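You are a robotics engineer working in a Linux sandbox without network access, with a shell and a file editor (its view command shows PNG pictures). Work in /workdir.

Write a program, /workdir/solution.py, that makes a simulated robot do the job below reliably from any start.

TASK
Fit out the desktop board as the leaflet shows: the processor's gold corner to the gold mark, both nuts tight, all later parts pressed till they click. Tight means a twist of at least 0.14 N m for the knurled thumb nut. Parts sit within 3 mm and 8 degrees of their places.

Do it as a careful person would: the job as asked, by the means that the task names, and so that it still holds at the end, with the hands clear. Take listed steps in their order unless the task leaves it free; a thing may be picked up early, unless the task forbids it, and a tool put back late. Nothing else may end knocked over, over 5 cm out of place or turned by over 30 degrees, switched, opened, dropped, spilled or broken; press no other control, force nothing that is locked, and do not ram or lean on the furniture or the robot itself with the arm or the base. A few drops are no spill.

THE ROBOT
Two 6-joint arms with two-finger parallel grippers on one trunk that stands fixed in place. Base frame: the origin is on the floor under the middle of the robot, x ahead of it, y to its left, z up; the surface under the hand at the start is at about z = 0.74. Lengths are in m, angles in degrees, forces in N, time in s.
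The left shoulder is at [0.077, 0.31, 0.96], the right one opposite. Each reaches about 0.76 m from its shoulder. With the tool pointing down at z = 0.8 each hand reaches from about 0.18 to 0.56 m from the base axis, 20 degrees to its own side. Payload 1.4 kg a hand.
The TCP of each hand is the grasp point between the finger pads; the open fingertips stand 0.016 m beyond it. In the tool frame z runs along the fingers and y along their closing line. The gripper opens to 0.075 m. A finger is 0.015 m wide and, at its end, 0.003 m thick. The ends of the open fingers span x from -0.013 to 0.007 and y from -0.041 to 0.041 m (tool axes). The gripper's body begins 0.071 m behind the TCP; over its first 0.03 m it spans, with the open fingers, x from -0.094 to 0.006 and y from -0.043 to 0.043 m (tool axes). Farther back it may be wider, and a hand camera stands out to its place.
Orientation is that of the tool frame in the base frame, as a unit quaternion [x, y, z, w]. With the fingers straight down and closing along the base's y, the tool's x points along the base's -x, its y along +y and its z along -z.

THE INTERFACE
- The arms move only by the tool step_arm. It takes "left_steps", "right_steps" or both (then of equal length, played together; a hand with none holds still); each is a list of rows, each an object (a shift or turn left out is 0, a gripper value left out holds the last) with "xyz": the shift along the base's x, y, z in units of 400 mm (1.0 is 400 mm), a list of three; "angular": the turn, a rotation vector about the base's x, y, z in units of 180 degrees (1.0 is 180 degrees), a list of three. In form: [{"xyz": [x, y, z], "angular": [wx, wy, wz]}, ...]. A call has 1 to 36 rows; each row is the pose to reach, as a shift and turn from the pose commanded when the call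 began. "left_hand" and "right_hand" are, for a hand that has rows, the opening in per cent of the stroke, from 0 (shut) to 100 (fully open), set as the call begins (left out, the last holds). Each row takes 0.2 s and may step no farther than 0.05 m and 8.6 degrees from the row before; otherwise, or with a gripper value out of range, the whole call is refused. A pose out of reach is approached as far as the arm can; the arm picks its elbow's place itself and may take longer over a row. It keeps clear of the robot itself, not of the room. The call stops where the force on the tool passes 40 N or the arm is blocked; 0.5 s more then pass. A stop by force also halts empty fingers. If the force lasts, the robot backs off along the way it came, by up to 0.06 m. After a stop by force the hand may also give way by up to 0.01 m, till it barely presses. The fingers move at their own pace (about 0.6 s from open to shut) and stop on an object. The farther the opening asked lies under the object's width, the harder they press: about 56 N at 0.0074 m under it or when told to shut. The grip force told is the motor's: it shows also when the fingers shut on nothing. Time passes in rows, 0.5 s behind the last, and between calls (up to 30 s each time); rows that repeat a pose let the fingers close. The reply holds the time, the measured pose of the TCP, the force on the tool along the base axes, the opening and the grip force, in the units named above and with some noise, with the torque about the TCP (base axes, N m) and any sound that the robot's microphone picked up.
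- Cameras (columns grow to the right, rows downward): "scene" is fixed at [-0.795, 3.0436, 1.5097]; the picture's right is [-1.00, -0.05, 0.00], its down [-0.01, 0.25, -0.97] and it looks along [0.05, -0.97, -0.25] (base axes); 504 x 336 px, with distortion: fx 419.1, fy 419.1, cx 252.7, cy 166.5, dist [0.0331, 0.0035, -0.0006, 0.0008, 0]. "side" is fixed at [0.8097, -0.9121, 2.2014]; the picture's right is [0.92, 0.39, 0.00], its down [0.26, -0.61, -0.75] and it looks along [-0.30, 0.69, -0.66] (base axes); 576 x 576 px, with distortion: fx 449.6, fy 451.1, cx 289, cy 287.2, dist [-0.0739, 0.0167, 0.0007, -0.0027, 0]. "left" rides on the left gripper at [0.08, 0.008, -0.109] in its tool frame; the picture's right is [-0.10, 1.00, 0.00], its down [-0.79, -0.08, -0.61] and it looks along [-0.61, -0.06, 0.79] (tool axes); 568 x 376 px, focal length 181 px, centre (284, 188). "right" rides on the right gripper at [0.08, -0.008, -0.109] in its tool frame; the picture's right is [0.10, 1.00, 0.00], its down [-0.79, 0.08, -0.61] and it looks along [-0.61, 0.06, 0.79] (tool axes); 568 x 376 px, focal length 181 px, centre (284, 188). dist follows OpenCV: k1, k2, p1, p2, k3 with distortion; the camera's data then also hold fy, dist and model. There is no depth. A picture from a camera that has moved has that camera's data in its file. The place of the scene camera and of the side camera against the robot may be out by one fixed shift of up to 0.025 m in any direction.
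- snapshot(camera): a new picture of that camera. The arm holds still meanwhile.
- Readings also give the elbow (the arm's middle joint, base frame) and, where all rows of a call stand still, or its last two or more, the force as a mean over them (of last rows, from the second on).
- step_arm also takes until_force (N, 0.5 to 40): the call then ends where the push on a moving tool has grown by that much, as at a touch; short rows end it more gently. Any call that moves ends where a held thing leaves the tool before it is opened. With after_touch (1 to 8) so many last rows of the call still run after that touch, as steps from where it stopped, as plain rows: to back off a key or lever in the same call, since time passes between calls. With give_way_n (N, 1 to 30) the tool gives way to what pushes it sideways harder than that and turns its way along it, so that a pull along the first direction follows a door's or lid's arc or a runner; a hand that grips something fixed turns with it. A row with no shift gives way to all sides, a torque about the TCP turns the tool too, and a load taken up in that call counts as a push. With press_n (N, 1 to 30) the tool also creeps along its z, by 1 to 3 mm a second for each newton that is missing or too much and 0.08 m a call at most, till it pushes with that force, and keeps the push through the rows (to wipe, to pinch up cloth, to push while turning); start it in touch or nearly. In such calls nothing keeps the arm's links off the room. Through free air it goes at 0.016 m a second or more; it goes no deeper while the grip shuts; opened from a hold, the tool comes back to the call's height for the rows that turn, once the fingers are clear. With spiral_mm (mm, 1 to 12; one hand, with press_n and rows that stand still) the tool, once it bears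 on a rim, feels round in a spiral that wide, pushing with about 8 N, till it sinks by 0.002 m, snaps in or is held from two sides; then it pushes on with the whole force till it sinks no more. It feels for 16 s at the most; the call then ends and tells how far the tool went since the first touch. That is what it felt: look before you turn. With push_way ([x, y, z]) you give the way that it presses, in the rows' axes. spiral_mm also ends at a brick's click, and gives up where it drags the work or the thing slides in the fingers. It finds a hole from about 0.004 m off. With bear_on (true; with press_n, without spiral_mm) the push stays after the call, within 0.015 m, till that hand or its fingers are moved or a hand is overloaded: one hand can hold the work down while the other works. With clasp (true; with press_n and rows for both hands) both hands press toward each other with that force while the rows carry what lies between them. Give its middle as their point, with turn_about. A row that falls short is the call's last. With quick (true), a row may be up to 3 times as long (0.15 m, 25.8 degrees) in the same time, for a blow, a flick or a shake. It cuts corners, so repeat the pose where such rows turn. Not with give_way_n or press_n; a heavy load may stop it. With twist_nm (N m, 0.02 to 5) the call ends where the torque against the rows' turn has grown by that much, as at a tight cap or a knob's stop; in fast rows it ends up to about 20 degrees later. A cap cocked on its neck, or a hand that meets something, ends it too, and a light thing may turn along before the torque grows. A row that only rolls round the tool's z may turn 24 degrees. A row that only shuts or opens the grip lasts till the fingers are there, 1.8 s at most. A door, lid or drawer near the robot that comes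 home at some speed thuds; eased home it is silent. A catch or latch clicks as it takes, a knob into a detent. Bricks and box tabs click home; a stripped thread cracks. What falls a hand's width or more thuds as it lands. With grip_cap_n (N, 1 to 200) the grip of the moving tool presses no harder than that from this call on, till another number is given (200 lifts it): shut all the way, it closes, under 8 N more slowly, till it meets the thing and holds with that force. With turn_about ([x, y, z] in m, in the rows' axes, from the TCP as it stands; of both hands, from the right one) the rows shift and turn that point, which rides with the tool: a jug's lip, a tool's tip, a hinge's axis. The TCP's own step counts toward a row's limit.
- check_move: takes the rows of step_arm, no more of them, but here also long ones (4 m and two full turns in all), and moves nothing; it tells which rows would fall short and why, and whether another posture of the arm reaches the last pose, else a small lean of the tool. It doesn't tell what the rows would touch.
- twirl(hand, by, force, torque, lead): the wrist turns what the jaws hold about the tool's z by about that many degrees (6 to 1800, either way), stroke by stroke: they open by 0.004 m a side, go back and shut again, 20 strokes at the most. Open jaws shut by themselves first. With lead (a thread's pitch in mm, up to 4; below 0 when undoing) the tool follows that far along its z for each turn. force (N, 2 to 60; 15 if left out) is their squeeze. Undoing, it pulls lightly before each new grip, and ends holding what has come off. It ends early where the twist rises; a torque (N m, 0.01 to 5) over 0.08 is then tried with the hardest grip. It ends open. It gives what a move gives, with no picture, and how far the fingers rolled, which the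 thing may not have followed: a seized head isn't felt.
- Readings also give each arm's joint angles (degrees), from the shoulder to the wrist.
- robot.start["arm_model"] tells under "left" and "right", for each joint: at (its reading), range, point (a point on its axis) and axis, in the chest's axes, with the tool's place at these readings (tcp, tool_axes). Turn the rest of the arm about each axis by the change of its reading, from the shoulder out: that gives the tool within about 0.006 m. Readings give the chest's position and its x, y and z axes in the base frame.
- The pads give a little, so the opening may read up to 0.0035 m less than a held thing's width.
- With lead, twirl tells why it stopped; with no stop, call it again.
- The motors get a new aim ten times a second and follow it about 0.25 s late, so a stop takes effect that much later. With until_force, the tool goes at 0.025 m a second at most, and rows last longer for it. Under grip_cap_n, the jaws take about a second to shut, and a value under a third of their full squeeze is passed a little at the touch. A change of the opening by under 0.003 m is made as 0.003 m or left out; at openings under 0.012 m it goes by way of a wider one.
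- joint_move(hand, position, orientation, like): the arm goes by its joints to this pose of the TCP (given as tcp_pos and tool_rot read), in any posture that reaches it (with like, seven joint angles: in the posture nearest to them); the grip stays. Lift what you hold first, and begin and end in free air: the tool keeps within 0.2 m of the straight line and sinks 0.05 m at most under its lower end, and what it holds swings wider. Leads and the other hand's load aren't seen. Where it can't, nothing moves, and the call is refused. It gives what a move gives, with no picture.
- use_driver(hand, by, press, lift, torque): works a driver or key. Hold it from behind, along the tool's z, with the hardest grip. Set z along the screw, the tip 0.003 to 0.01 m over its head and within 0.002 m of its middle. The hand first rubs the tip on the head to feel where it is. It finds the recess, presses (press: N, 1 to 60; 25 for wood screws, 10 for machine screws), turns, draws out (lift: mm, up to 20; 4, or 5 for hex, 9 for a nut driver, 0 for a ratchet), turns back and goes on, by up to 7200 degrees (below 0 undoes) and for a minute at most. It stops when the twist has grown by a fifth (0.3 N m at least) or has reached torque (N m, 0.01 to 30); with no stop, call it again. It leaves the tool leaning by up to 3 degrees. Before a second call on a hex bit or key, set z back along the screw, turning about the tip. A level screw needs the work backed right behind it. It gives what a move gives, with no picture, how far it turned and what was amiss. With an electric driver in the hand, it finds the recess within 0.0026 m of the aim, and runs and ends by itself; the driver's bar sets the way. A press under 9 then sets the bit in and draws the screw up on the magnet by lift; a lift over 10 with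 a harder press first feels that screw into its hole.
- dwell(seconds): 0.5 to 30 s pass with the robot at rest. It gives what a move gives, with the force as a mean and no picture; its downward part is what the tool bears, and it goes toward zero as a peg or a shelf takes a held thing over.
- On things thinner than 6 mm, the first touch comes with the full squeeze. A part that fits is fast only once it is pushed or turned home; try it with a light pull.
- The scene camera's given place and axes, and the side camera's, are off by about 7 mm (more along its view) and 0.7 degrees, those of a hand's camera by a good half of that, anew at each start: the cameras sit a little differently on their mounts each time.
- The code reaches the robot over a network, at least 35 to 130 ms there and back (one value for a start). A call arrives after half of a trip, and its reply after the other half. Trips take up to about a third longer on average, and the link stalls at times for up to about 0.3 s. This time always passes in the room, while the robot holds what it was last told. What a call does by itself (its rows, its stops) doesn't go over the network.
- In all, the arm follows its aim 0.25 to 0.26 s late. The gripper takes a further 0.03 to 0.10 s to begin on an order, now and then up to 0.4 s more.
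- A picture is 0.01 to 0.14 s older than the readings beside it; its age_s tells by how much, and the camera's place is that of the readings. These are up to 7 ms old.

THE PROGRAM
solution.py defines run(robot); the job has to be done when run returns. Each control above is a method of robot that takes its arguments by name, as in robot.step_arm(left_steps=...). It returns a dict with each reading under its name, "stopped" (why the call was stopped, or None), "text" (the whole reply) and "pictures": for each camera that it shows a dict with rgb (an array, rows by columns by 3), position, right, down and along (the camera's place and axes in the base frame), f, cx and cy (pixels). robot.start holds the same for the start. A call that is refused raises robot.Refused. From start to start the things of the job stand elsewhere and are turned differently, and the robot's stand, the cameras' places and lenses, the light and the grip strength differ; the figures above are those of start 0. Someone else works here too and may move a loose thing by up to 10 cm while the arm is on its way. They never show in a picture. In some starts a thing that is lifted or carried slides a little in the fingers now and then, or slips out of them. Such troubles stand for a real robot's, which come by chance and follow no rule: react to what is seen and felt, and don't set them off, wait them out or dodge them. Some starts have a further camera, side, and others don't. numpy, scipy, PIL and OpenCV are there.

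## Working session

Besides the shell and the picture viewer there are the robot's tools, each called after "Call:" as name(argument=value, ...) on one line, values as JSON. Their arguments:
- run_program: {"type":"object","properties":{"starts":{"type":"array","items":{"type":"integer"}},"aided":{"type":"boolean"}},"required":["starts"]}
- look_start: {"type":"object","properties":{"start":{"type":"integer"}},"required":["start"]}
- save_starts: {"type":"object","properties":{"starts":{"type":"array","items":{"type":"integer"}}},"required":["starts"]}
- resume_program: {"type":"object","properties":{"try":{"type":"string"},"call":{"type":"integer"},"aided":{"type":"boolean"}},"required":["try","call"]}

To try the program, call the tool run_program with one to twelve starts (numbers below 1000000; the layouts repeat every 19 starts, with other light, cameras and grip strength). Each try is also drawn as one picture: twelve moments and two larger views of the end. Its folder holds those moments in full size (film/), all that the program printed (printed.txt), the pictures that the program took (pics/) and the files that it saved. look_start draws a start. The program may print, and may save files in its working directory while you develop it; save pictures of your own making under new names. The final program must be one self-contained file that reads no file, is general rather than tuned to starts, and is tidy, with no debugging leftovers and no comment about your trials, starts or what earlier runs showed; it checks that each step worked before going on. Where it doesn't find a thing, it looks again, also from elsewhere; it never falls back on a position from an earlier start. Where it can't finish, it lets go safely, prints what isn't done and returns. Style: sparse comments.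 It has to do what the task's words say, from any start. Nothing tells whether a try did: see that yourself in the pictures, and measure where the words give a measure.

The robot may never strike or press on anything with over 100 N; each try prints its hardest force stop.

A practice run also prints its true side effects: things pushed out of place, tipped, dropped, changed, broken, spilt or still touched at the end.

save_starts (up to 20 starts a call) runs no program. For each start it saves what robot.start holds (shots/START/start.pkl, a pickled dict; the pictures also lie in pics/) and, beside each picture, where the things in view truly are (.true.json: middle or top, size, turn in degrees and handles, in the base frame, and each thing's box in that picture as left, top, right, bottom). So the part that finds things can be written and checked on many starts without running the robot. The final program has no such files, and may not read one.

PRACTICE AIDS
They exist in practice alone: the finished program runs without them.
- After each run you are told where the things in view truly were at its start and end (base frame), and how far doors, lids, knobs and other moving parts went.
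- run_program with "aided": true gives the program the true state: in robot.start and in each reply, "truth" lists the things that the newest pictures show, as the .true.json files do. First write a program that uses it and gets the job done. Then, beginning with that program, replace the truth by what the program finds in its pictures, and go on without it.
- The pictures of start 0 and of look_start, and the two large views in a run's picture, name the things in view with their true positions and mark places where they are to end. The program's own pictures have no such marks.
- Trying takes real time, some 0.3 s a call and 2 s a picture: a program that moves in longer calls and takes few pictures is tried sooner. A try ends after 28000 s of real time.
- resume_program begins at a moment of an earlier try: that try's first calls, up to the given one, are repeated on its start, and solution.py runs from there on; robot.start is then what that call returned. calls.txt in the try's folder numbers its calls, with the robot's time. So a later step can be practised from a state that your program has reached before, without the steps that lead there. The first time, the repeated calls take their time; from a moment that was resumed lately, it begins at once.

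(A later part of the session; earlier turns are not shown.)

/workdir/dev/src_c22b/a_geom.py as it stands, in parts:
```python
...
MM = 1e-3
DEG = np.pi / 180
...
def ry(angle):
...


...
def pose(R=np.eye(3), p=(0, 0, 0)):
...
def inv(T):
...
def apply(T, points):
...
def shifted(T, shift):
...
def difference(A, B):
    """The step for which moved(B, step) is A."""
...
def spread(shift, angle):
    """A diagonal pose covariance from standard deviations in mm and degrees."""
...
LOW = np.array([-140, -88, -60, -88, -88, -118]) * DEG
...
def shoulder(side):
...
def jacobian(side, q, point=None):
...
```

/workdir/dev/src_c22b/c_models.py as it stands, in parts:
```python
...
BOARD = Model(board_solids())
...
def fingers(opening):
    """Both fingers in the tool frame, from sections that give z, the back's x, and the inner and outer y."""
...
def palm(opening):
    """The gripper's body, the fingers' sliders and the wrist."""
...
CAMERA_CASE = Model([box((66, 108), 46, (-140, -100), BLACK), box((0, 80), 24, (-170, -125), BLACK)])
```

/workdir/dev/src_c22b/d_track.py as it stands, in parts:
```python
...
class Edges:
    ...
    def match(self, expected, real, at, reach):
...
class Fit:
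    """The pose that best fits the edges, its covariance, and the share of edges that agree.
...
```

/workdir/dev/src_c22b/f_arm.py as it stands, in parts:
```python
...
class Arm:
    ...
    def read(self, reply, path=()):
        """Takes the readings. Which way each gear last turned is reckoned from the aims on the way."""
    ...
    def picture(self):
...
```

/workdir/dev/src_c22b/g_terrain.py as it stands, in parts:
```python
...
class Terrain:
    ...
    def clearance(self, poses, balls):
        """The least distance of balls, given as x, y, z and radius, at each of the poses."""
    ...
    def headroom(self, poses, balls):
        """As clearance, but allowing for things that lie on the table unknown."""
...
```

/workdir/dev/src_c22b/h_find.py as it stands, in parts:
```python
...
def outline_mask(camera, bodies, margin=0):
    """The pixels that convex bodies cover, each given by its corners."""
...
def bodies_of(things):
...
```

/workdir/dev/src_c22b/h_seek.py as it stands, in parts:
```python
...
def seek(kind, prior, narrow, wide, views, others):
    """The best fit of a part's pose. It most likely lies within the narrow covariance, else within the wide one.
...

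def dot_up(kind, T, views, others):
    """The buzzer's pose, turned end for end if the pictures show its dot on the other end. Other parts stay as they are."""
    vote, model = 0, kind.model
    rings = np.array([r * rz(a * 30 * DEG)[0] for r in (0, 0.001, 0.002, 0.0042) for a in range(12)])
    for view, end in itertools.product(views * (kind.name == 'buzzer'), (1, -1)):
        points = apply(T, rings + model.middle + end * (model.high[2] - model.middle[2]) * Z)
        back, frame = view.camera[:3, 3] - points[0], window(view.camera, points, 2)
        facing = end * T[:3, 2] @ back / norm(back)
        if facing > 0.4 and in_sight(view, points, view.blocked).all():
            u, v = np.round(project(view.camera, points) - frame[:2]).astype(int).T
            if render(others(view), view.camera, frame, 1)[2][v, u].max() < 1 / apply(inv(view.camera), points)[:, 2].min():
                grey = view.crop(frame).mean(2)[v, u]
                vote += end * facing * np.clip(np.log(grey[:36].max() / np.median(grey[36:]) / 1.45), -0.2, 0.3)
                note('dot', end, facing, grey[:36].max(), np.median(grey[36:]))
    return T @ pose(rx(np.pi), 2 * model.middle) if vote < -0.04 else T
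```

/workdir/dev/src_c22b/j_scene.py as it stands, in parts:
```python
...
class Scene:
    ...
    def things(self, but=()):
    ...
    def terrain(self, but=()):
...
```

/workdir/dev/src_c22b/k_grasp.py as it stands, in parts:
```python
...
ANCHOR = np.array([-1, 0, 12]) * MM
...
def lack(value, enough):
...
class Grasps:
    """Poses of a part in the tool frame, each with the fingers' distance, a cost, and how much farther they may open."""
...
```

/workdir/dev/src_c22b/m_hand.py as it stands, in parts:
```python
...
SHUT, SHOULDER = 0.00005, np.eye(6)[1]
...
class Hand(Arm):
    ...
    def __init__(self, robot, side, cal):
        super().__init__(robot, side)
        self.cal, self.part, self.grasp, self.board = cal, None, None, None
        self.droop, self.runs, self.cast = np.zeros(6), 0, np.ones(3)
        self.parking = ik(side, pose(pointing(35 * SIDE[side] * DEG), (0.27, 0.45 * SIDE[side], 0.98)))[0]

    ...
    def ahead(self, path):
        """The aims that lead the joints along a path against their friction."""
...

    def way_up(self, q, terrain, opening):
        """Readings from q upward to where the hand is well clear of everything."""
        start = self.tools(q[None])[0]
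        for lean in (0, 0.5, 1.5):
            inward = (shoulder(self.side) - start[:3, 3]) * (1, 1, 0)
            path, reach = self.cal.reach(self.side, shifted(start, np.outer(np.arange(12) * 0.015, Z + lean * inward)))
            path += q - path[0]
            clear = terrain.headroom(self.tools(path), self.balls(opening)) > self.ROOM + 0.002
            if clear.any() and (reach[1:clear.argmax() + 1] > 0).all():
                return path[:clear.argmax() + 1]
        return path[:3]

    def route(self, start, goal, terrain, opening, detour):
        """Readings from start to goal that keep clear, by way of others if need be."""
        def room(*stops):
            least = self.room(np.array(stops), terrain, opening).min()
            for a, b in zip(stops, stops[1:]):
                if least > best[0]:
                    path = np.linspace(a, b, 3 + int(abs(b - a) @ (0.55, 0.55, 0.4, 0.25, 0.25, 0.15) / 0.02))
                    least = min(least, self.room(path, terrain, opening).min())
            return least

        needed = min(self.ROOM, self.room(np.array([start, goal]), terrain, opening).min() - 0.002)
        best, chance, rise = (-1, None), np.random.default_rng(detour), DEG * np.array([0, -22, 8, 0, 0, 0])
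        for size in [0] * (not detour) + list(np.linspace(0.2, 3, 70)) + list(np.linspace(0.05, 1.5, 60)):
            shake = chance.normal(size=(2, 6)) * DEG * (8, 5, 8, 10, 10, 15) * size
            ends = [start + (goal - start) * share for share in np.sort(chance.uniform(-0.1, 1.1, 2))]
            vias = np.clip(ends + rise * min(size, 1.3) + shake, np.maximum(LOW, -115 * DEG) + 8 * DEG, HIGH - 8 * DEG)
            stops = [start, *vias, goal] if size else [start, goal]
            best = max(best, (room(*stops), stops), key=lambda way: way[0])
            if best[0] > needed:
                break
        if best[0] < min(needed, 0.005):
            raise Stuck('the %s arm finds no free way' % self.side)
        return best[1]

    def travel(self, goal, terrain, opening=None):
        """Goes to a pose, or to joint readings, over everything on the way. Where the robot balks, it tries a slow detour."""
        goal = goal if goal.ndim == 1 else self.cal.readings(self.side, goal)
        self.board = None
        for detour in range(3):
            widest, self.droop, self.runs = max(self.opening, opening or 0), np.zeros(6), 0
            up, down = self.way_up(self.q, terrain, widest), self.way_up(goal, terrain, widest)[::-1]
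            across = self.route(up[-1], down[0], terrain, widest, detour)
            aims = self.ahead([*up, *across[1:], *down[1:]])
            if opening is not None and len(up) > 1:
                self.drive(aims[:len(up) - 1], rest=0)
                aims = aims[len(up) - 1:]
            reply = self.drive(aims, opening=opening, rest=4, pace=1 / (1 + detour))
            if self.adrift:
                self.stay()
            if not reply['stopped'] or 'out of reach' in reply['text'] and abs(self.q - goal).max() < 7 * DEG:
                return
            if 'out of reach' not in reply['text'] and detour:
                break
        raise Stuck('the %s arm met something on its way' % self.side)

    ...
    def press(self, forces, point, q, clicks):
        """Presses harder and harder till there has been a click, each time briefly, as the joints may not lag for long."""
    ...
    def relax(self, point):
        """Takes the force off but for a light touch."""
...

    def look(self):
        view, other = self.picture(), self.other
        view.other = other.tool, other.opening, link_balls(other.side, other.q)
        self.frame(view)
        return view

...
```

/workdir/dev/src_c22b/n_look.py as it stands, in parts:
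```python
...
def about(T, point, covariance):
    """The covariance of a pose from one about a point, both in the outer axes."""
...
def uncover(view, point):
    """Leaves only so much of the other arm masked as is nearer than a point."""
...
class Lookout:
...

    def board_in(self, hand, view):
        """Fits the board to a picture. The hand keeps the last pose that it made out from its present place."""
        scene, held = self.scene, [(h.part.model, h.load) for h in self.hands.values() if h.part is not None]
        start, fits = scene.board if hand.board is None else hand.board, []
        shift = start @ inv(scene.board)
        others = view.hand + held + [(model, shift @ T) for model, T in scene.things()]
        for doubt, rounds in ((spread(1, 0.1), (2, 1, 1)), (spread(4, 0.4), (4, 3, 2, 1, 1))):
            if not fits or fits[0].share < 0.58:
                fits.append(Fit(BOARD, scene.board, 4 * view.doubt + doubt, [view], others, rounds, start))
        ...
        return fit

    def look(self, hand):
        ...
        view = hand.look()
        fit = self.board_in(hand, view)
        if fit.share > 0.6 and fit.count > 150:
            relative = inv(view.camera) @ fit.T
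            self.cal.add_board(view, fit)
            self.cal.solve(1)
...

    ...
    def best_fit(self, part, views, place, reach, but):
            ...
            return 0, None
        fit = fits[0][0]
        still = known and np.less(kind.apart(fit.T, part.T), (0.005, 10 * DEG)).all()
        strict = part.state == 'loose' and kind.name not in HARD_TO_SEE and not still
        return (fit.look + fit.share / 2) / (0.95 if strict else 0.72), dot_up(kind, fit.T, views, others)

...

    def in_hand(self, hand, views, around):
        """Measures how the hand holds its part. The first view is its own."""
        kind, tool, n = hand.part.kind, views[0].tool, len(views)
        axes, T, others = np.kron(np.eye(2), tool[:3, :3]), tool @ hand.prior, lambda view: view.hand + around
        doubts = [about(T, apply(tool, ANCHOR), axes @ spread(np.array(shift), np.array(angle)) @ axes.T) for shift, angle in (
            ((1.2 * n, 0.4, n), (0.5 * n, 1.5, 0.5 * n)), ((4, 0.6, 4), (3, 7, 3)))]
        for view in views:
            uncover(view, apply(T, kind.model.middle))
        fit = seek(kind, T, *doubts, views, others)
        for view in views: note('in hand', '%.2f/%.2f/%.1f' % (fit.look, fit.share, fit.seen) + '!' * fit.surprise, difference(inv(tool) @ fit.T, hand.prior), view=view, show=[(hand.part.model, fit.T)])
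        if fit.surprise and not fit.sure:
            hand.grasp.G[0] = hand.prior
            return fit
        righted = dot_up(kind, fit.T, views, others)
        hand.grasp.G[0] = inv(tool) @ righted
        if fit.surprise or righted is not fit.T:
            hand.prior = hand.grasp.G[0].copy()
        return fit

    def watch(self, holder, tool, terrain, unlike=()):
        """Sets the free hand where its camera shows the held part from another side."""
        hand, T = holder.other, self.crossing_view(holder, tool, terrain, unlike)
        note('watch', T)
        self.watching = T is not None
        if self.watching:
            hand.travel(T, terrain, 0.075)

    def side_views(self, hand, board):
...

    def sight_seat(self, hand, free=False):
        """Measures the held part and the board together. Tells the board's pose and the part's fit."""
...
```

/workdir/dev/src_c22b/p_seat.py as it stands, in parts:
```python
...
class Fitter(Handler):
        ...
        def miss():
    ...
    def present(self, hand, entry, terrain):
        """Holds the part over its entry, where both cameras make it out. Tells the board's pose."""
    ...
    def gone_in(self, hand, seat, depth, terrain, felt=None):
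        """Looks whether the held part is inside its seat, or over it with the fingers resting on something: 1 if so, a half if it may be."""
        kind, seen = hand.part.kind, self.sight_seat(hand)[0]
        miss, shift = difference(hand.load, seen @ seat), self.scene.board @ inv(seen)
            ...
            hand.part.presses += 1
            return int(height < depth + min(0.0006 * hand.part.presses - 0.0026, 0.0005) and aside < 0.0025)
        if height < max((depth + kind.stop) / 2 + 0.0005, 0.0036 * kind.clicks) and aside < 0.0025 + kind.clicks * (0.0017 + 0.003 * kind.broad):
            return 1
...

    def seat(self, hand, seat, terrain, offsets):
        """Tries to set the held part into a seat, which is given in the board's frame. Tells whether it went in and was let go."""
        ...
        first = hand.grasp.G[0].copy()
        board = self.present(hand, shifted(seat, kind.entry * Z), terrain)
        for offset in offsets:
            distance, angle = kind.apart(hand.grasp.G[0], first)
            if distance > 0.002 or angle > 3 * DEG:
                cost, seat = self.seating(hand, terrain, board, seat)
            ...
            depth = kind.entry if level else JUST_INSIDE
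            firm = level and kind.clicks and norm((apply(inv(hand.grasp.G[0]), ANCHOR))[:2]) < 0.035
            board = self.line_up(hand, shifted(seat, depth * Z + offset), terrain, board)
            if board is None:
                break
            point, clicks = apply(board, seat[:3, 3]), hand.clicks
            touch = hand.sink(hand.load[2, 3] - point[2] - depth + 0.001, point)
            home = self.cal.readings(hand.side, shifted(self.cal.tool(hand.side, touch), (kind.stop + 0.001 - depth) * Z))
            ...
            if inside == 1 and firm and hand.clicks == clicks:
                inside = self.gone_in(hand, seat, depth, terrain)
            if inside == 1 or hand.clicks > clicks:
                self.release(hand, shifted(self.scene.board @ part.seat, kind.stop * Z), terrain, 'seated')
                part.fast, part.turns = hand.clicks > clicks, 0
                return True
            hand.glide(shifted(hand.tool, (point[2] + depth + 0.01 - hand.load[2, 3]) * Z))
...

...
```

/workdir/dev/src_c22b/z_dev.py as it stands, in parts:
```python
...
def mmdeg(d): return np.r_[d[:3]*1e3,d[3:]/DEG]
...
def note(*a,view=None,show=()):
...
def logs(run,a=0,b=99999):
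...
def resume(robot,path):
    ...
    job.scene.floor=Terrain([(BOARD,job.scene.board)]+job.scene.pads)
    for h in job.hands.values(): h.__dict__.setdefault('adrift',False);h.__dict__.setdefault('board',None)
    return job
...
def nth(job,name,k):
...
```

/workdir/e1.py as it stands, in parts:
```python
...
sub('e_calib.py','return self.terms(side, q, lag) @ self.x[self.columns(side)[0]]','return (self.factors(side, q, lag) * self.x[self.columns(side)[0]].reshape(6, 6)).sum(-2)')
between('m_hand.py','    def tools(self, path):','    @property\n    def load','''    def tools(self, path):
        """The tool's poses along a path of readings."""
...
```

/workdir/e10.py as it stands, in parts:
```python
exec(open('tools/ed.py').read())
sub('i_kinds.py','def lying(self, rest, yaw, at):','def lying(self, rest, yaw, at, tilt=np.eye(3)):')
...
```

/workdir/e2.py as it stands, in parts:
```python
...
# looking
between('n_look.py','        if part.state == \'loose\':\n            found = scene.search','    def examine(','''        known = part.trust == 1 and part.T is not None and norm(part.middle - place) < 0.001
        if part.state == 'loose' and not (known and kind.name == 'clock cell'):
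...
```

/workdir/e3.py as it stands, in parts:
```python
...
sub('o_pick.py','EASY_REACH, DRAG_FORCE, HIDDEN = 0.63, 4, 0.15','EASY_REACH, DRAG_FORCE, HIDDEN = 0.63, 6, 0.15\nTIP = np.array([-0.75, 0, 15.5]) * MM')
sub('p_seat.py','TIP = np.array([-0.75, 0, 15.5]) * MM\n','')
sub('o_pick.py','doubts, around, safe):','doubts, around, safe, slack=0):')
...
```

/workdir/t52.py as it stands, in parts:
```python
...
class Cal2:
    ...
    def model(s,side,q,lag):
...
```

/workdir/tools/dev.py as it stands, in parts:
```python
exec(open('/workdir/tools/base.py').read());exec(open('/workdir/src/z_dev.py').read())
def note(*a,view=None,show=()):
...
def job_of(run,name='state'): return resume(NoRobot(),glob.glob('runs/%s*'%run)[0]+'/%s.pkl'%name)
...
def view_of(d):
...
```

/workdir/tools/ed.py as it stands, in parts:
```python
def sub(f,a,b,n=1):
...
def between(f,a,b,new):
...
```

```bash
cd /workdir && cat > tools/fs.py <<'E'
import sys,glob,re,collections
d=collections.defaultdict(collections.Counter)
for pre in sys.argv[1].split(','):
  for run in sorted(glob.glob('/workdir/runs/%s*'%pre)):
    for l in open(run+'/notes.txt'):
        m=re.match(r'\d+ \d+s (.*)',l)
        if not m: continue
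        t=m[1]
        if t.startswith('====='): k=t[6:-2]
        if t.startswith('push '):
            f,c=t.split()[1:3]
            if int(c)>0: d[k][int(f)]+=1
            elif f in('29','41'): d[k][-int(f)]+=1
for k in d: print(k,sorted(d[k].items()))
E
python3 tools/fs.py 047,048,049; python3 tools/pk.py 049 square | cut -c1-420; python3 tools/pk.py 049 start | cut -c1-420;python3 tools/pk.py 049 secur | cut -c1-420; grep -n "def lack" -A3 src/*.py
```

```text
fan [(-41, 4), (-29, 5), (15, 17), (22, 6)]
square heat sink [(-29, 15), (15, 16), (22, 7), (23, 1)]
long heat sink [(-29, 19), (15, 16), (22, 15), (23, 2), (29, 6)]
clock cell [(-41, 4), (-29, 7), (15, 14), (22, 1)]
stick drive [(-41, 2), (15, 13), (23, 7)]
drive heat sink [(-29, 2), (15, 11), (22, 5), (29, 4)]
memory stick [(-41, 7), (-29, 8), (15, 17), (22, 24), (29, 9), (36, 1), (41, 1)]
security module [(-41, 2), (-29, 7), (15, 13), (22, 6), (23, 1), (30, 2)]
buzzer [(-29, 8), (15, 12), (22, 7), (29, 1)]
start button [(-41, 2), (-29, 1), (15, 15), (22, 2), (29, 1)]
network card [(-29, 1), (15, 6), (22, 3), (23, 9)]
video card [(-29, 3), (23, 11)]
wireless module [(-29, 4), (15, 2)]
049_133 k -3.4 [-.2 0 -.2 -.1 -1.1 -.3] 2.9 | n [-1.4 -.2 .9 .7 -2.6 -.1] | k -2.9 [.2 .2 .6 .3 -2.4 -1.4] 2.8 | n [-.1 -.1 .7 .7 -2.8 -1.4] | sits[-.3 .4 .9 .6 .3 .3] | SNAP | PT
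049_134 k -5.0 [-1.8 -.2 0 -.4 -.5 -.5] 2.6 | SNAP
049_136 k -.4 [0 .1 .2 .2 -.2 .6] 3.6 | SNAP
049_138 k -2.0 [.3 .3 .4 -1 .5 -.1] 2.0 | SNAP
049_141 k 1.2 [-.3 -.3 .8 -0 .3 .1] 2.1 | SNAP
049_142 k .7 [.9 0 .3 -.4 -.6 .8] 1.5 | SNAP
049_145 k .2 [.9 -.6 .8 -.1 -.6 -.1] 2.3 | SNAP
049_146 k -4.8 [-1.4 1.1 -1.3 -0 .6 1.1] 2.2 | n [-3 .8 -1.3 .2 .2 .9] | k -4.3 [-2.6 .8 -.7 -0 .5 -0] 2.4 | n [-3.4 .9 -.5 0 -.8 -.5] | k -1.4 [-1.7 3.3 2.7 .4 -.8 .3] 4.2 | n [-1.5 3.6 2.7 .3 -1.1 .2] | k -2.6 [-1.5 -.8 .3 .9 2.3 .6] 3.9 | n [.1 0 .5 -.1 2 1.4] | sits[-.3 -.1 .9 -.3 .3 -.3] | SNAP | PT
049_147 k -2.2 [.6 -0 -1.3 1.2 -.4 -.1] 3.3 | SNAP
049_149 k -.7 [-.3 -.4 -.8 .4 -1 -.5] 1.9 | n [-.6 -.5 -.7 .9 -.5 -.3] | sits[.3 -.4 .9 .5 -.2 -.3] | SNAP | PT
049_150 k -4.7 [.5 .2 .4 -.3 1.5 .4] .1 | n [.5 .2 1.2 -0 .6 .4] | sits[-.1 .3 1 -.5 .3 -.2] | SNAP | PT
049_151 k -3.1 [.9 -.1 -1.8 .6 -2.1 0] 4.4 | SNAP
049_133 k 1.1 [-.2 .2 5.2 .9 1.3 .7] 12.6 | SNAP
049_136 SNAP | k 2.3 [-.5 0 1.4 -0 1.3 .3] 7.0 | n [.5 -1.4 -.1 -.9 -.6 -0] | sits[-.2 -.3 .8 -.8 .3 .3] | PF | sits[.3 .2 .8 -.1 0 1.5] | PF | sits[.6 0 .4 1 -2.4 -.2] | SNAP
049_138 k -1.1 [.4 1.5 1.9 -.4 -.7 -.6] 10.4 | SNAP
049_141 k 2.5 [.4 -.6 1.9 .3 -.6 .2] 7.8 | SNAP
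049_142 k -1.9 [-.9 .1 1.7 -.9 1 .4] 3.6 | SNAP
049_145 k 2.2 [.5 -.2 4.6 -.4 .3 -.6] 7.3 | SNAP
049_147 k .5 [.4 .3 2.1 2.3 -.3 0] 8.6 | SNAP
049_149 k 3.2 [-.6 -.5 4.2 .2 1.8 -1.4] 13.3 | SNAP
049_133 k -.1 [-7.4 -1.1 2.9 -1 .5 .1] 13.2 | SNAP
049_136 k .7 [-.4 -.3 2.8 -.5 -.3 -.8] 11.5 | SNAP
049_138 k 1.2 [.7 -1.5 5 -.5 -1.1 .3] 13.9 | k .7 [-.2 -1.4 4.5 -.1 -1.2 .5] 13.3 | n [.5 -.5 4 -.2 -1 .1] | k 2.5 [4.4 -1.7 5.4 -0 -.7 .1] 14.5 | k 1.0 [-.1 -.6 4.8 -.5 -.3 .5] 13.6 | n [.3 -.7 4.4 -1 -.3 -.2] | k 1.1 [.6 -1.1 4.5 1.5 1.2 1.1] 13.6 | n [.4 .2 3.6 2 .9 .2] | sits[.1 .5 1.1 1.2 2 1.4] | SNAP | PT
049_141 k 1.6 [-.2 -0 1.8 -0 .6 -.3] 11.1 | SNAP
049_142 k -.8 [-.3 -0 -.1 .9 2.2 -.9] 10.4 | SNAP
049_145 k 1.6 [0 .1 3.7 -.4 -.6 .1] 13.4 | SNAP
049_147 k -.8 [-7.6 .9 .7 .6 1.7 .6] 9.0 | k -.8 [-3.7 .5 -1.3 .9 2.4 .2] 8.6 | SNAP
049_149 k 1.2 [-.6 .1 .1 -.7 .1 -.4] 10.6 | SNAP
049_150 k -1.5 [-5.3 -.1 -.4 1.1 2 -1.2] 9.1 | k -1.0 [-2 1.9 -4 -.4 1.9 .9] 4.6 | SNAP
src/k_grasp.py:9:def lack(value, enough):
src/k_grasp.py-10-    return np.maximum(1 - value / enough, 0) ** 2
src/k_grasp.py-11-
src/k_grasp.py-12-
```

```bash
cd /workdir && grep -E "^(89[3-9]|90[0-9]|91[0-9]) " runs/049_start149/notes.txt | grep " board " | sed 's/  */ /g' | cut -c1-110; cat > tools/bj.py <<'E'
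# jumps of the board fit between successive looks of pecks
import sys,glob,re,numpy as np
for pre in sys.argv[1].split(','):
  for run in sorted(glob.glob('/workdir/runs/%s*'%pre)):
    B=[]
    for l in open(run+'/notes.txt'):
        m=re.match(r'(\d+) \d+s (.*)',l)
        if not m: continue
        t=m[2]
        if t.startswith('====='): k=t[6:12]
        if t.startswith('board'):
            v=[float(x) for x in re.findall(r'-?\d+\.?\d*',t)];B.append(v)
        if t.startswith('peck') and len(B)>3:
            v=[float(x) for x in re.findall(r'-?\d+\.?\d*',t)]
            if np.hypot(v[1],v[2])>3.5 or v[3]>5.5 and v[0]<2: print(run[-7:],m[1],k,v[:4],'own',B[-4][:2],B[-4][2:5],'->',B[-2][:2],B[-2][2:5],B[-2][-1])
E
python3 tools/bj.py 049,048 | cut -c1-190
```

```text
894 2208s board 0.63 275 [-0.9 -1.2 -0.3 -0. 0.1 -0.2] 1
895 2208s board 0.70 306 [ 1.4 -1.5 -1.9 -0. 0.2 -0.2] 1
901 2224s board 0.77 335 [-1. 0.3 0.1 0.3 -0.1 -0.1] 1
902 2224s board 0.69 301 [ 0.9 -1.4 -1.3 0. 0.2 -0.1] 1
905 2229s board 0.53 229 [ 2.2 -10.5 -9.4 0. 0.1 0.1] 2
906 2229s board 0.70 304 [ 1.1 -0.9 -1.6 0. 0.2 -0.1] 1
910 2237s board 0.65 282 [-1.3 -0.7 -0.4 0. 0.2 -0.3] 1
911 2237s board 0.70 306 [ 1.1 -1.4 -1.2 -0. 0.2 -0.1] 1
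913 2241s board 0.82 357 [-2.2 0.3 0. 0.2 0.2 -0.3] 1
914 2241s board 0.72 314 [ 1.2 -1. -1.4 0. 0.1 -0.1] 1
916 2245s board 0.78 338 [-1.4 -0.2 0.1 0.2 0.2 -0.2] 1
917 2245s board 0.73 316 [ 1. -1.1 -1.1 0. 0.2 -0.1] 1
tart133 1026 securi [-0.1, -7.4, -1.1, 2.9] own [0.57, 249.0] [0.9, -0.8, -1.2] -> [0.38, 167.0] [3.7, 0.2, -5.7] 2.0
tart133 1086 buzzer [-3.3, 3.1, -6.7, -7.6] own [0.8, 347.0] [0.1, -0.2, -0.7] -> [0.49, 214.0] [-0.1, 4.3, 1.3] 2.0
tart133 1104 buzzer [-1.1, 5.2, -6.9, -5.7] own [0.78, 338.0] [0.2, -0.2, -0.1] -> [0.41, 176.0] [-1.5, 4.3, 1.0] 2.0
tart133 1116 buzzer [-1.1, 5.1, 6.5, 5.0] own [0.79, 344.0] [-0.1, -0.1, -0.7] -> [0.52, 227.0] [2.1, -10.2, -10.7] 2.0
tart138 872 securi [2.5, 4.4, -1.7, 5.4] own [0.64, 280.0] [-1.0, -2.1, -0.9] -> [0.56, 244.0] [-2.9, -2.0, -4.7] 2.0
tart138 986 buzzer [-1.5, -0.3, 8.2, 5.9] own [0.77, 334.0] [-1.9, -1.1, -0.2] -> [0.5, 217.0] [0.2, -9.2, -8.9] 2.0
tart142 937 buzzer [-0.0, 5.3, -2.4, -2.8] own [0.59, 255.0] [0.4, -0.4, 0.7] -> [0.6, 261.0] [-5.6, 1.4, -1.1] 2.0
tart146 623 square [-1.4, -1.7, 3.3, 2.7] own [0.75, 326.0] [0.3, 0.1, 0.8] -> [0.77, 333.0] [-1.8, 1.2, -4.7] 2.0
tart147 862 securi [-0.8, -7.6, 0.9, 0.7] own [0.66, 288.0] [0.2, 0.8, -2.2] -> [0.43, 189.0] [3.2, 3.2, -6.9] 2.0
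tart147 875 securi [-0.8, -3.7, 0.5, -1.3] own [0.6, 259.0] [0.7, 0.8, -2.1] -> [0.42, 184.0] [3.3, 2.5, -6.5] 2.0
tart147 924 buzzer [-2.0, 0.8, 3.6, -5.5] own [0.58, 251.0] [-1.2, 2.3, 1.8] -> [0.28, 124.0] [-0.6, 3.2, 2.4] 2.0
tart147 1184 video  [-3.5, 2.2, -4.0, 3.5] own [0.47, 202.0] [0.3, 2.1, -1.6] -> [0.39, 171.0] [-9.4, 2.1, -7.5] 2.0
tart149 717 drive  [-0.5, 0.5, 3.5, 2.8] own [0.84, 363.0] [0.7, 1.7, 1.0] -> [0.85, 368.0] [-0.1, -0.2, -4.8] 1.0
tart149 906 buzzer [-2.1, -4.9, 11.6, 7.6] own [0.77, 335.0] [-1.0, 0.3, 0.1] -> [0.53, 229.0] [2.2, -10.5, -9.4] 2.0
tart149 1299 wirele [-7.3, -1.1, -3.8, -11.2] own [0.85, 319.0] [1.4, -1.4, -1.2] -> [0.57, 41.0] [-1.9, 1.3, -2.1] 2.0
tart149 1330 wirele [-15.5, -4.8, -4.0, -15.0] own [0.88, 235.0] [1.0, -1.0, -1.4] -> [0.54, 125.0] [-2.1, 0.8, -3.8] 2.0
tart149 1348 wirele [-15.7, -6.4, -4.9, -14.6] own [0.86, 249.0] [1.3, -1.4, -1.1] -> [0.56, 197.0] [-3.2, 1.0, -4.4] 2.0
tart149 1371 wirele [-15.8, -9.2, -5.4, -14.8] own [0.86, 251.0] [0.6, -0.7, -1.4] -> [0.68, 266.0] [-1.2, -0.1, -4.2] 1.0
tart149 1388 wirele [-16.2, -6.2, -3.7, -14.7] own [0.94, 119.0] [-0.5, -0.1, -0.6] -> [0.82, 148.0] [-1.6, 1.3, -3.8] 1.0
tart150 856 clock  [-1.4, -0.4, 8.8, -1.2] own [0.76, 330.0] [3.1, 1.4, 2.6] -> [0.38, 167.0] [3.3, -6.7, -0.8] 2.0
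tart150 1174 securi [-1.5, -5.3, -0.1, -0.4] own [0.56, 245.0] [1.4, -0.7, 0.8] -> [0.39, 169.0] [5.4, 0.5, -4.5] 2.0
tart110 248 square [-1.5, 3.6, -1.4, 1.1] own [0.81, 351.0] [-0.0, -1.0, 1.4] -> [0.81, 354.0] [-1.7, -0.2, -2.5] 1.0
tart111 262 buzzer [-0.7, -1.8, -3.2, -2.4] own [0.72, 314.0] [-1.3, -0.7, -0.8] -> [0.64, 280.0] [1.9, 1.3, -3.3] 1.0
tart112 689 securi [-0.8, -3.5, 1.5, -3.5] own [0.61, 266.0] [1.5, -0.7, 0.6] -> [0.3, 132.0] [5.9, -1.0, -1.2] 2.0
tart114 406 clock  [-6.8, -10.1, 3.4, -4.0] own [0.65, 282.0] [8.2, -4.7, 0.7] -> [0.75, 326.0] [6.6, -2.6, -6.1] 2.0
tart115 306 buzzer [-0.0, 1.6, -4.2, 1.0] own [0.67, 289.0] [-1.4, -0.2, 1.4] -> [0.69, 299.0] [-2.6, -0.4, -2.1] 1.0
tart115 336 buzzer [2.2, -1.9, 3.0, 4.0] own [0.78, 340.0] [-0.5, -1.5, 1.2] -> [0.76, 330.0] [-2.1, -0.5, -2.2] 1.0
tart115 607 wirele [1.7, 4.7, 0.4, 0.6] own [0.68, 296.0] [0.1, -0.0, 1.0] -> [0.71, 308.0] [-2.4, 0.3, -1.2] 1.0
tart115 626 wirele [2.1, 4.6, 0.6, 1.1] own [0.66, 286.0] [-0.2, 0.1, 1.2] -> [0.71, 309.0] [-2.4, -0.1, -0.8] 1.0
tart115 663 wirele [4.5, 4.6, -0.5, 3.9] own [0.61, 266.0] [-0.0, 0.1, 1.3] -> [0.68, 296.0] [-2.4, 0.0, -1.3] 1.0
```

```bash
cd /workdir && cat > t162.py <<'E'
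exec(open('tools/dev.py').read())
import time
cases=[('049_start149',906,'after_security_module'),('049_start133',1086,'after_security_module'),('049_start133',1104,'after_security_module'),('049_start133',1116,'after_security_module'),('049_start138',986,'after_security_module'),('049_start147',862,'after_memory_stick1'),('049_start150',1174,'after_memory_stick1'),('049_start133',1026,'after_memory_stick1'),('049_start147',1184,'after_network_card'),('049_start150',856,'after_long_heat_sink1'),('049_start147',924,'after_security_module')]
out=[]
for run,n,st in cases:
    job=job_of(run,st);S,L,R=logs(run,n-3,n+3);K={k.name:k for k in job.kinds}
    c,name,d,show=[s for s in S if s[0]==n and s[1]=='in hand'][0]
    v=view_of(d);v.palm=outline_mask(v.camera,bodies_of([(palm(v.opening),v.tool)]),3);v.blocked=v.palm
    sc=job.scene;others=v.hand+[(K[show[0][0][0]].model,show[0][1])]+[(p.model,p.T) for p in sc.parts if p.state=='seated']
    res=[]
    for s in itertools.product((-4,0,4),(-4,0,4),(-8,-4,0,4)):
        f=Fit(BOARD,sc.board,4*v.doubt+spread(3,0.3),[v],others,(2,1,1),shifted(sc.board,np.array(s)*MM))
        res.append((round(f.share,2),s,mmdeg(difference(f.T,sc.board)).round(1)))
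    res.sort(key=lambda r:-r[0])
    print(run,n,v.side,res[0],[r[:2] for r in res[1:4]],'zero',[r[0] for r in res if r[1] in((0,0,0),(0,0,-4),(0,0,-8))])
    out.append((v,others,sc.board,res[0]))
    cv2.imwrite('v/b%d.png'%len(out),v.pixels[::-1,::-1,::-1])
E
(ulimit -v 3000000; timeout 400 python3 -u t162.py); python3 -c "
import cv2,numpy as np
a=[cv2.imread('/workdir/v/b%d.png'%k) for k in (1,2,6,9)]
cv2.imwrite('/workdir/v/a.png',np.vstack([np.hstack(a[:2]),np.hstack(a[2:])]))"
```

```text
049_start149 906 left (np.float64(0.79), (0, -4, -4), array([-2.4,  0.7, -3.9,  0.1,  0.9, -0.3])) [(np.float64(0.78), (-4, 0, -4)), (np.float64(0.78), (0, 4, 0)), (np.float64(0.78), (4, -4, -4))] zero [np.float64(0.77), np.float64(0.48), np.float64(0.35)]
049_start133 1086 left (np.float64(0.78), (-4, 4, -4), array([-1.4,  0.8, -6.6,  0.1,  0.8, -0.3])) [(np.float64(0.78), (0, 0, -8)), (np.float64(0.78), (0, 4, -8)), (np.float64(0.77), (0, -4, -8))] zero [np.float64(0.78), np.float64(0.74), np.float64(0.48)]
049_start133 1104 left (np.float64(0.74), (-4, 0, -8), array([-1.5,  0.9, -7. ,  0.1,  0.7, -0.1])) [(np.float64(0.74), (0, -4, -8)), (np.float64(0.73), (0, 0, -4)), (np.float64(0.72), (-4, 4, -8))] zero [np.float64(0.73), np.float64(0.71), np.float64(0.48)]
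049_start133 1116 left (np.float64(0.78), (0, -4, -8), array([-1.3,  0.6, -6.6, -0. ,  0.8, -0.2])) [(np.float64(0.76), (-4, 4, -4)), (np.float64(0.75), (0, 0, -8)), (np.float64(0.75), (4, -4, -8))] zero [np.float64(0.75), np.float64(0.72), np.float64(0.44)]
049_start138 986 left (np.float64(0.79), (-4, 0, -8), array([-1.6,  0.1, -5.5,  0.1,  0.5,  0.2])) [(np.float64(0.79), (0, 0, -8)), (np.float64(0.78), (-4, 4, -4)), (np.float64(0.77), (-4, 4, 0))] zero [np.float64(0.79), np.float64(0.71), np.float64(0.34)]
049_start147 862 right (np.float64(0.63), (0, 0, -8), array([-1.9,  2.9, -6.7,  0.1,  0.9,  0.3])) [(np.float64(0.6), (-4, 4, -4)), (np.float64(0.59), (-4, 4, -8)), (np.float64(0.56), (-4, 0, -8))] zero [np.float64(0.63), np.float64(0.38), np.float64(0.37)]
049_start150 1174 right (np.float64(0.6), (0, 0, -4), array([-0.8,  0.4, -4.1, -0.1,  0.8,  0.2])) [(np.float64(0.59), (-4, 0, 0)), (np.float64(0.58), (-4, 0, -4)), (np.float64(0.52), (0, 0, -8))] zero [np.float64(0.6), np.float64(0.52), np.float64(0.38)]
049_start133 1026 left (np.float64(0.43), (-4, 0, -4), array([-1.6, -1.1, -6.2, -0.9, -0. , -0.2])) [(np.float64(0.43), (-4, 0, 0)), (np.float64(0.43), (0, -4, -8)), (np.float64(0.43), (0, 0, -4))] zero [np.float64(0.43), np.float64(0.42), np.float64(0.38)]
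049_start147 1184 right (np.float64(0.4), (-4, 4, -4), array([-9.3,  2.3, -7.8,  0.6,  0.3,  0.5])) [(np.float64(0.39), (-4, -4, -8)), (np.float64(0.39), (-4, 4, 0)), (np.float64(0.39), (4, -4, -8))] zero [np.float64(0.34), np.float64(0.3), np.float64(0.28)]
049_start150 856 left (np.float64(0.73), (4, 4, 0), array([ 2.6,  1.1, -3.6,  0.3, -0.1,  0.3])) [(np.float64(0.61), (-4, 4, 0)), (np.float64(0.58), (0, -4, -4)), (np.float64(0.58), (0, 0, -4))] zero [np.float64(0.58), np.float64(0.47), np.float64(0.45)]
049_start147 924 right (np.float64(0.58), (0, 4, -4), array([-0.3,  3.5, -4.2, -0.1,  0.9, -0.1])) [(np.float64(0.57), (-4, 4, -4)), (np.float64(0.54), (4, 4, -4)), (np.float64(0.46), (-4, -4, -8))] zero [np.float64(0.42), np.float64(0.41), np.float64(0.22)]
```

View /workdir/v/a.png

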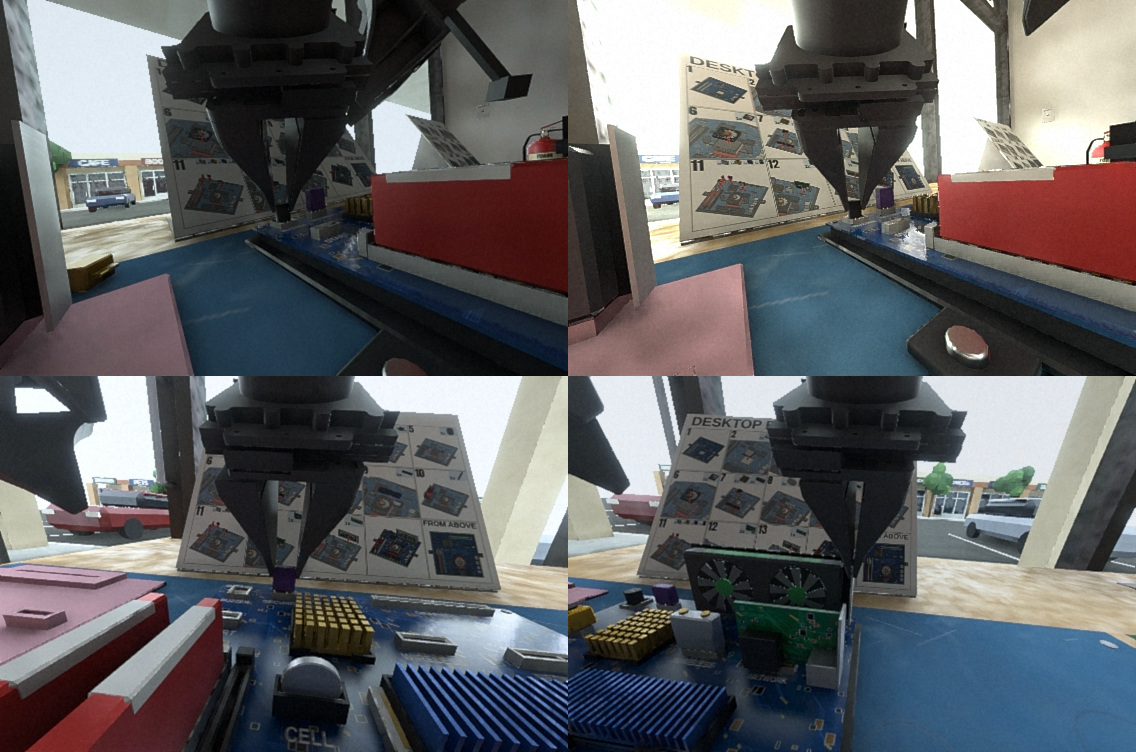

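```bash
cd /workdir && cp -r src dev/src_c23a && cat > e20.py <<'E'
exec(open('tools/ed.py').read())
# --- travel
between('m_hand.py','    def way_up(','    def route(','''    def way_up(self, q, terrain, opening):
        """Readings from q upward to where the hand is well clear of everything: straight up, or else by the way with the most room."""
        start, balls, rises, found = self.tools(q[None])[0], self.balls(opening), np.arange(12)[:, None] * 0.015, []
        inward = (shoulder(self.side) - start[:3, 3]) * (1, 1, 0)
        for way in (Z, None, Z + 0.5 * inward, Z - start[:3, 2] * (1, 1, 0), Z + 1.5 * inward):
            if way is None:
                path = q + SHOULDER * rises / jacobian(self.side, q)[2, 1]
                reach = path[:, 1] - LOW[1]
            else:
                path, reach = self.cal.reach(self.side, shifted(start, rises * way))
                path += q - path[0]
            tools = self.tools(path)
            clear = terrain.headroom(tools, balls) > self.ROOM + 0.002
            if clear.any() and (reach[1:clear.argmax() + 1] > 0).all():
                room = terrain.clearance(tools[:clear.argmax() + 1], balls)
                found.append((lack(room[1:], 0.014).sum() + 0.06 * (len(room) + len(found)), path[:len(room)]))
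                if way is Z and room.min() > min(room[0], 0.01) - 0.001:
                    break
        return min(found, key=lambda f: f[0])[1] if found else path[:3]

''')
sub('m_hand.py',"""            aims = self.ahead([*up, *across[1:], *down[1:]])
""","""            across = [q for a, b in zip(across, across[1:]) for q in (a + (b - a) * 3 * DEG / max(abs(b - a).max(), 6 * DEG), b)]
            aims = self.ahead([*up, *across, *down[1:]])
""")
# --- board under load
between('n_look.py','    def board_in(','    def look(','''    def board_in(self, hand, view, lows=()):
        """Fits the board to a picture. The hand keeps the last pose that it made out from its present place.

        A hand that bears on something is higher than it reads, so that the board may seem to lie lower by one of lows."""
        scene, held = self.scene, [(h.part.model, h.load) for h in self.hands.values() if h.part is not None]
        start = scene.board if hand.board is None else hand.board
        shift = start @ inv(scene.board)
        others = view.hand + held + [(model, shift @ T) for model, T in scene.things()]
        fitted = lambda doubt, rounds, T: Fit(BOARD, scene.board, 4 * view.doubt + doubt, [view], others, rounds, T)
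        fits = [fitted(spread(1, 0.1), (2, 1, 1), start)] + [fitted(spread(3, 0.3), (2, 1, 1), shifted(start, -low * Z)) for low in lows]
        if max(f.share for f in fits) < 0.58:
            fits.append(fitted(spread(4, 0.4), (4, 3, 2, 1, 1), start))
        fit = max(fits, key=lambda f: f.share + 0.03 * (f is fits[0]))
        hand.board = fit.T if fit.share > 0.33 and fit.count > 40 else start
        note('board', fit.share, fit.count, difference(fit.T, scene.board), len(fits))
        return fit

''')
sub('n_look.py',"def sight_seat(self, hand, free=False):","def sight_seat(self, hand, free=False, lows=()):")
sub('n_look.py',"""            self.board_in(hand, view)
        board = hand.board
        seated""","""            self.board_in(hand, view, lows)
        board = hand.board
        seated""")
sub('p_seat.py',"kind, seen = hand.part.kind, self.sight_seat(hand)[0]","kind, seen = hand.part.kind, self.sight_seat(hand, False, (0.003, 0.006) if felt is not None else (-0.003, 0.002))[0]")
# --- part turned in the fingers
between('n_look.py','    def in_hand(','    def watch(','''    def in_hand(self, hand, views, around):
        """Measures how the hand holds its part, which may also have swung round in the fingers. The first view is its own."""
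        kind, tool, n = hand.part.kind, views[0].tool, len(views)
        axes, T, others = np.kron(np.eye(2), tool[:3, :3]), tool @ hand.prior, lambda view: view.hand + around
        doubts = lambda T: [about(T, apply(tool, ANCHOR), axes @ spread(np.array(shift), np.array(angle)) @ axes.T) for shift, angle in (
            ((1.2 * n, 0.4, n), (0.5 * n, 1.5, 0.5 * n)), ((4, 0.6, 4), (3, 7, 3)))]
        for view in views:
            uncover(view, apply(T, kind.model.middle))
        fit = seek(kind, T, *doubts(T), views, others)
        if not fit.sure and fit.seen > 0.3:
            swung = [tool @ pose(ry(angle), ANCHOR) @ shifted(hand.prior, -ANCHOR) for angle in np.radians((-65, -42, -20, 20, 42, 65))]
            better = max((seek(kind, T, *doubts(T), views, others) for T in swung), key=lambda f: f.worth)
            note('swung', '%.2f/%.2f/%.1f' % (better.look, better.share, better.seen), difference(inv(tool) @ better.T, hand.prior))
            if better.sure and better.look > max(0.55, fit.look + 0.2):
                fit, fit.surprise = better, True
        for view in views: note('in hand', '%.2f/%.2f/%.1f' % (fit.look, fit.share, fit.seen) + '!' * fit.surprise, difference(inv(tool) @ fit.T, hand.prior), view=view, show=[(hand.part.model, fit.T)])
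        hand.unsure = 0 if fit.sure or fit.seen < 0.3 else hand.unsure + 1
        if fit.surprise and not fit.sure:
            hand.grasp.G[0] = hand.prior
            return fit
        righted = dot_up(kind, fit.T, views, others, 0.1)
        hand.grasp.G[0] = inv(tool) @ righted
        if fit.surprise or righted is not fit.T:
            hand.prior = hand.grasp.G[0].copy()
        return fit

''')
sub('m_hand.py',"self.droop, self.runs, self.cast = np.zeros(6), 0, np.ones(3)","self.droop, self.runs, self.unsure, self.cast = np.zeros(6), 0, 0, np.ones(3)")
sub('h_seek.py',"def dot_up(kind, T, views, others):","def dot_up(kind, T, views, others, needed=0.04):")
sub('h_seek.py',"np.median(grey[36:]) / 1.45), -0.2, 0.3)","np.median(grey[36:]) / (1.05 + 0.45 * facing)), -0.2, 0.3)")
sub('h_seek.py',"if vote < -0.04 else T","if vote < -needed else T")
sub('z_dev.py',"h.__dict__.setdefault('adrift',False);","h.__dict__.setdefault('adrift',False);h.__dict__.setdefault('unsure',0);")
# --- seating
sub('p_seat.py',"and aside < 0.0025)\n","and aside < 0.0025 + 0.002 * kind.broad)\n")
sub('p_seat.py',"""        if height < max((depth""","""        if kind.tab and miss[2] + aside > 0.0055:
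            return 0
        if height < max((depth""")
sub('p_seat.py',"""        board = self.present(hand, shifted(seat, kind.entry * Z), terrain)
        for offset in offsets:
""","""        board = self.present(hand, shifted(seat, kind.entry * Z), terrain)
        clicks, hand.unsure = hand.clicks, 0
        for tries, offset in enumerate(offsets):
""")
sub('p_seat.py',"[:2]) < 0.035\n","[:2]) < max(0.035, 0.8 * kind.foot)\n")
sub('p_seat.py',"""            if board is None:
                break
            point, clicks = apply(board, seat[:3, 3]), hand.clicks
""","""            if board is None or tries and hand.unsure > 2:
                break
            point, clicks = apply(board, seat[:3, 3]), min(clicks, hand.clicks)
""")
sub('p_seat.py',"""                inside = self.gone_in(hand, seat, depth, terrain)
            if inside == 1 or""","""                inside = self.gone_in(hand, seat, depth, terrain)
                if inside and kind.name == 'memory stick':
                    hand.press((35, 41), point, home, clicks)
                    hand.relax(point)
            if inside == 1 or""")
# --- home look
sub('n_look.py',"""        fit = fits[0][0]
        still =""","""        fit = fits[0][0]
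        if part.state == 'home' and kind.name == 'memory stick' and fit.look < 0.78:
            return 0, None
        still =""")
E
python3 e20.py; grep -n "^def ry" -A2 src/a_geom.py; grep -n "ANCHOR" src/*.py | head -3; cat >> tools/dev.py <<'E'
def live(d):
    v=view_of(d);tool,opening,links=v.other
    corners=0.04*np.array(list(itertools.product((-1,1),repeat=3)))
    bodies=bodies_of([(palm(opening),tool),(CAMERA_CASE,tool)])+[c+corners for c in links]
    v.arm=[b for b in bodies if apply(inv(v.camera),b)[:,2].min()>0]
    v.palm=outline_mask(v.camera,bodies_of([(palm(v.opening),v.tool)]),3);v.blocked=v.palm|outline_mask(v.camera,v.arm,3);v.backdrop=v.strange=None
    return v
E
cat > t163.py <<'E'
exec(open('tools/dev.py').read())
import time
run='049_start149';job=job_of(run,'after_start_button');S,L,R=logs(run,1240,1400);p=nth(job,'wireless module',0);h=job.hands['right']
first=[s for s in S if s[0]==1264 and s[1]=='in hand'][0];G=inv(first[2]['tool'])@first[3][0][1]
for n in (1264,1280,1284,1291,1322,1355):
    vs=[live(s[2]) for s in S if s[0]==n and s[1]=='in hand']
    h.part=p;h.prior=G.copy();h.grasp=Grasps(G[None].copy(),np.array([.03]),np.zeros(1),np.zeros(1))
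    t=time.time();print(n);job.in_hand(h,vs,[(BOARD,job.scene.board)]+[(q.model,q.T) for q in job.scene.parts if q.state=='seated']);print('%.1fs'%(time.time()-t))
E
(ulimit -v 3000000; timeout 400 python3 -u t163.py | uniq)
```

```text
33:def ry(angle):
34-    return turn(1, angle)
35-
src/k_grasp.py:5:ANCHOR = np.array([-1, 0, 12]) * MM
src/k_grasp.py:50:        self.cost = self.cost + 4 * alike * (norm(apply(self.G @ inv(G), ANCHOR) - ANCHOR) < 0.012)
src/k_grasp.py:54:        at = apply(inv(self.G), ANCHOR - 0.005 * Z)
1264
swung 0.41/0.66/0.6 [ 5.4  0.4 11.3 -0.7 -7.1  0. ]
in hand 0.27/0.62/0.7 [ 0.  -0.  -0.  -0.3  0.3  0.3]
1.6s
1280
swung 0.13/0.83/0.3 [ -7.9  -0.    4.   -0.  -20.1  -0. ]
in hand -0.05/0.65/0.3! [-1.2  0.1  0.1 -0.1 -1.4  0.2]
1.6s
1284
swung 0.40/0.65/0.7 [  7.4   0.  -10.9  -0.1  20.6   0.1]
in hand 0.07/0.53/0.6 [-2.1  0.2 -2.1 -0.2 -0.1  0.1]
1.4s
1291
swung 0.42/0.79/0.7 [  8.9  -0.2 -17.3  -0.1  42.7  -0.5]
in hand 0.36/0.55/0.8! [ 4.6 -0.6  3.   1.6 -2.7  0.5]
1.1s
1322
swung 0.44/0.67/0.7 [  8.4   0.4 -27.7  -0.5  62.6   0.2]
in hand 0.30/0.56/0.7! [7.6 0.  2.6 0.3 7.7 0.1]
1.2s
1355
swung 0.36/0.64/0.7 [  7.7   0.1 -27.4  -0.4  63.3  -0.2]
in hand 0.21/0.38/0.7 [ 3.8  0.1  2.  -0.3  0.5 -0.4]
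1.1s
```

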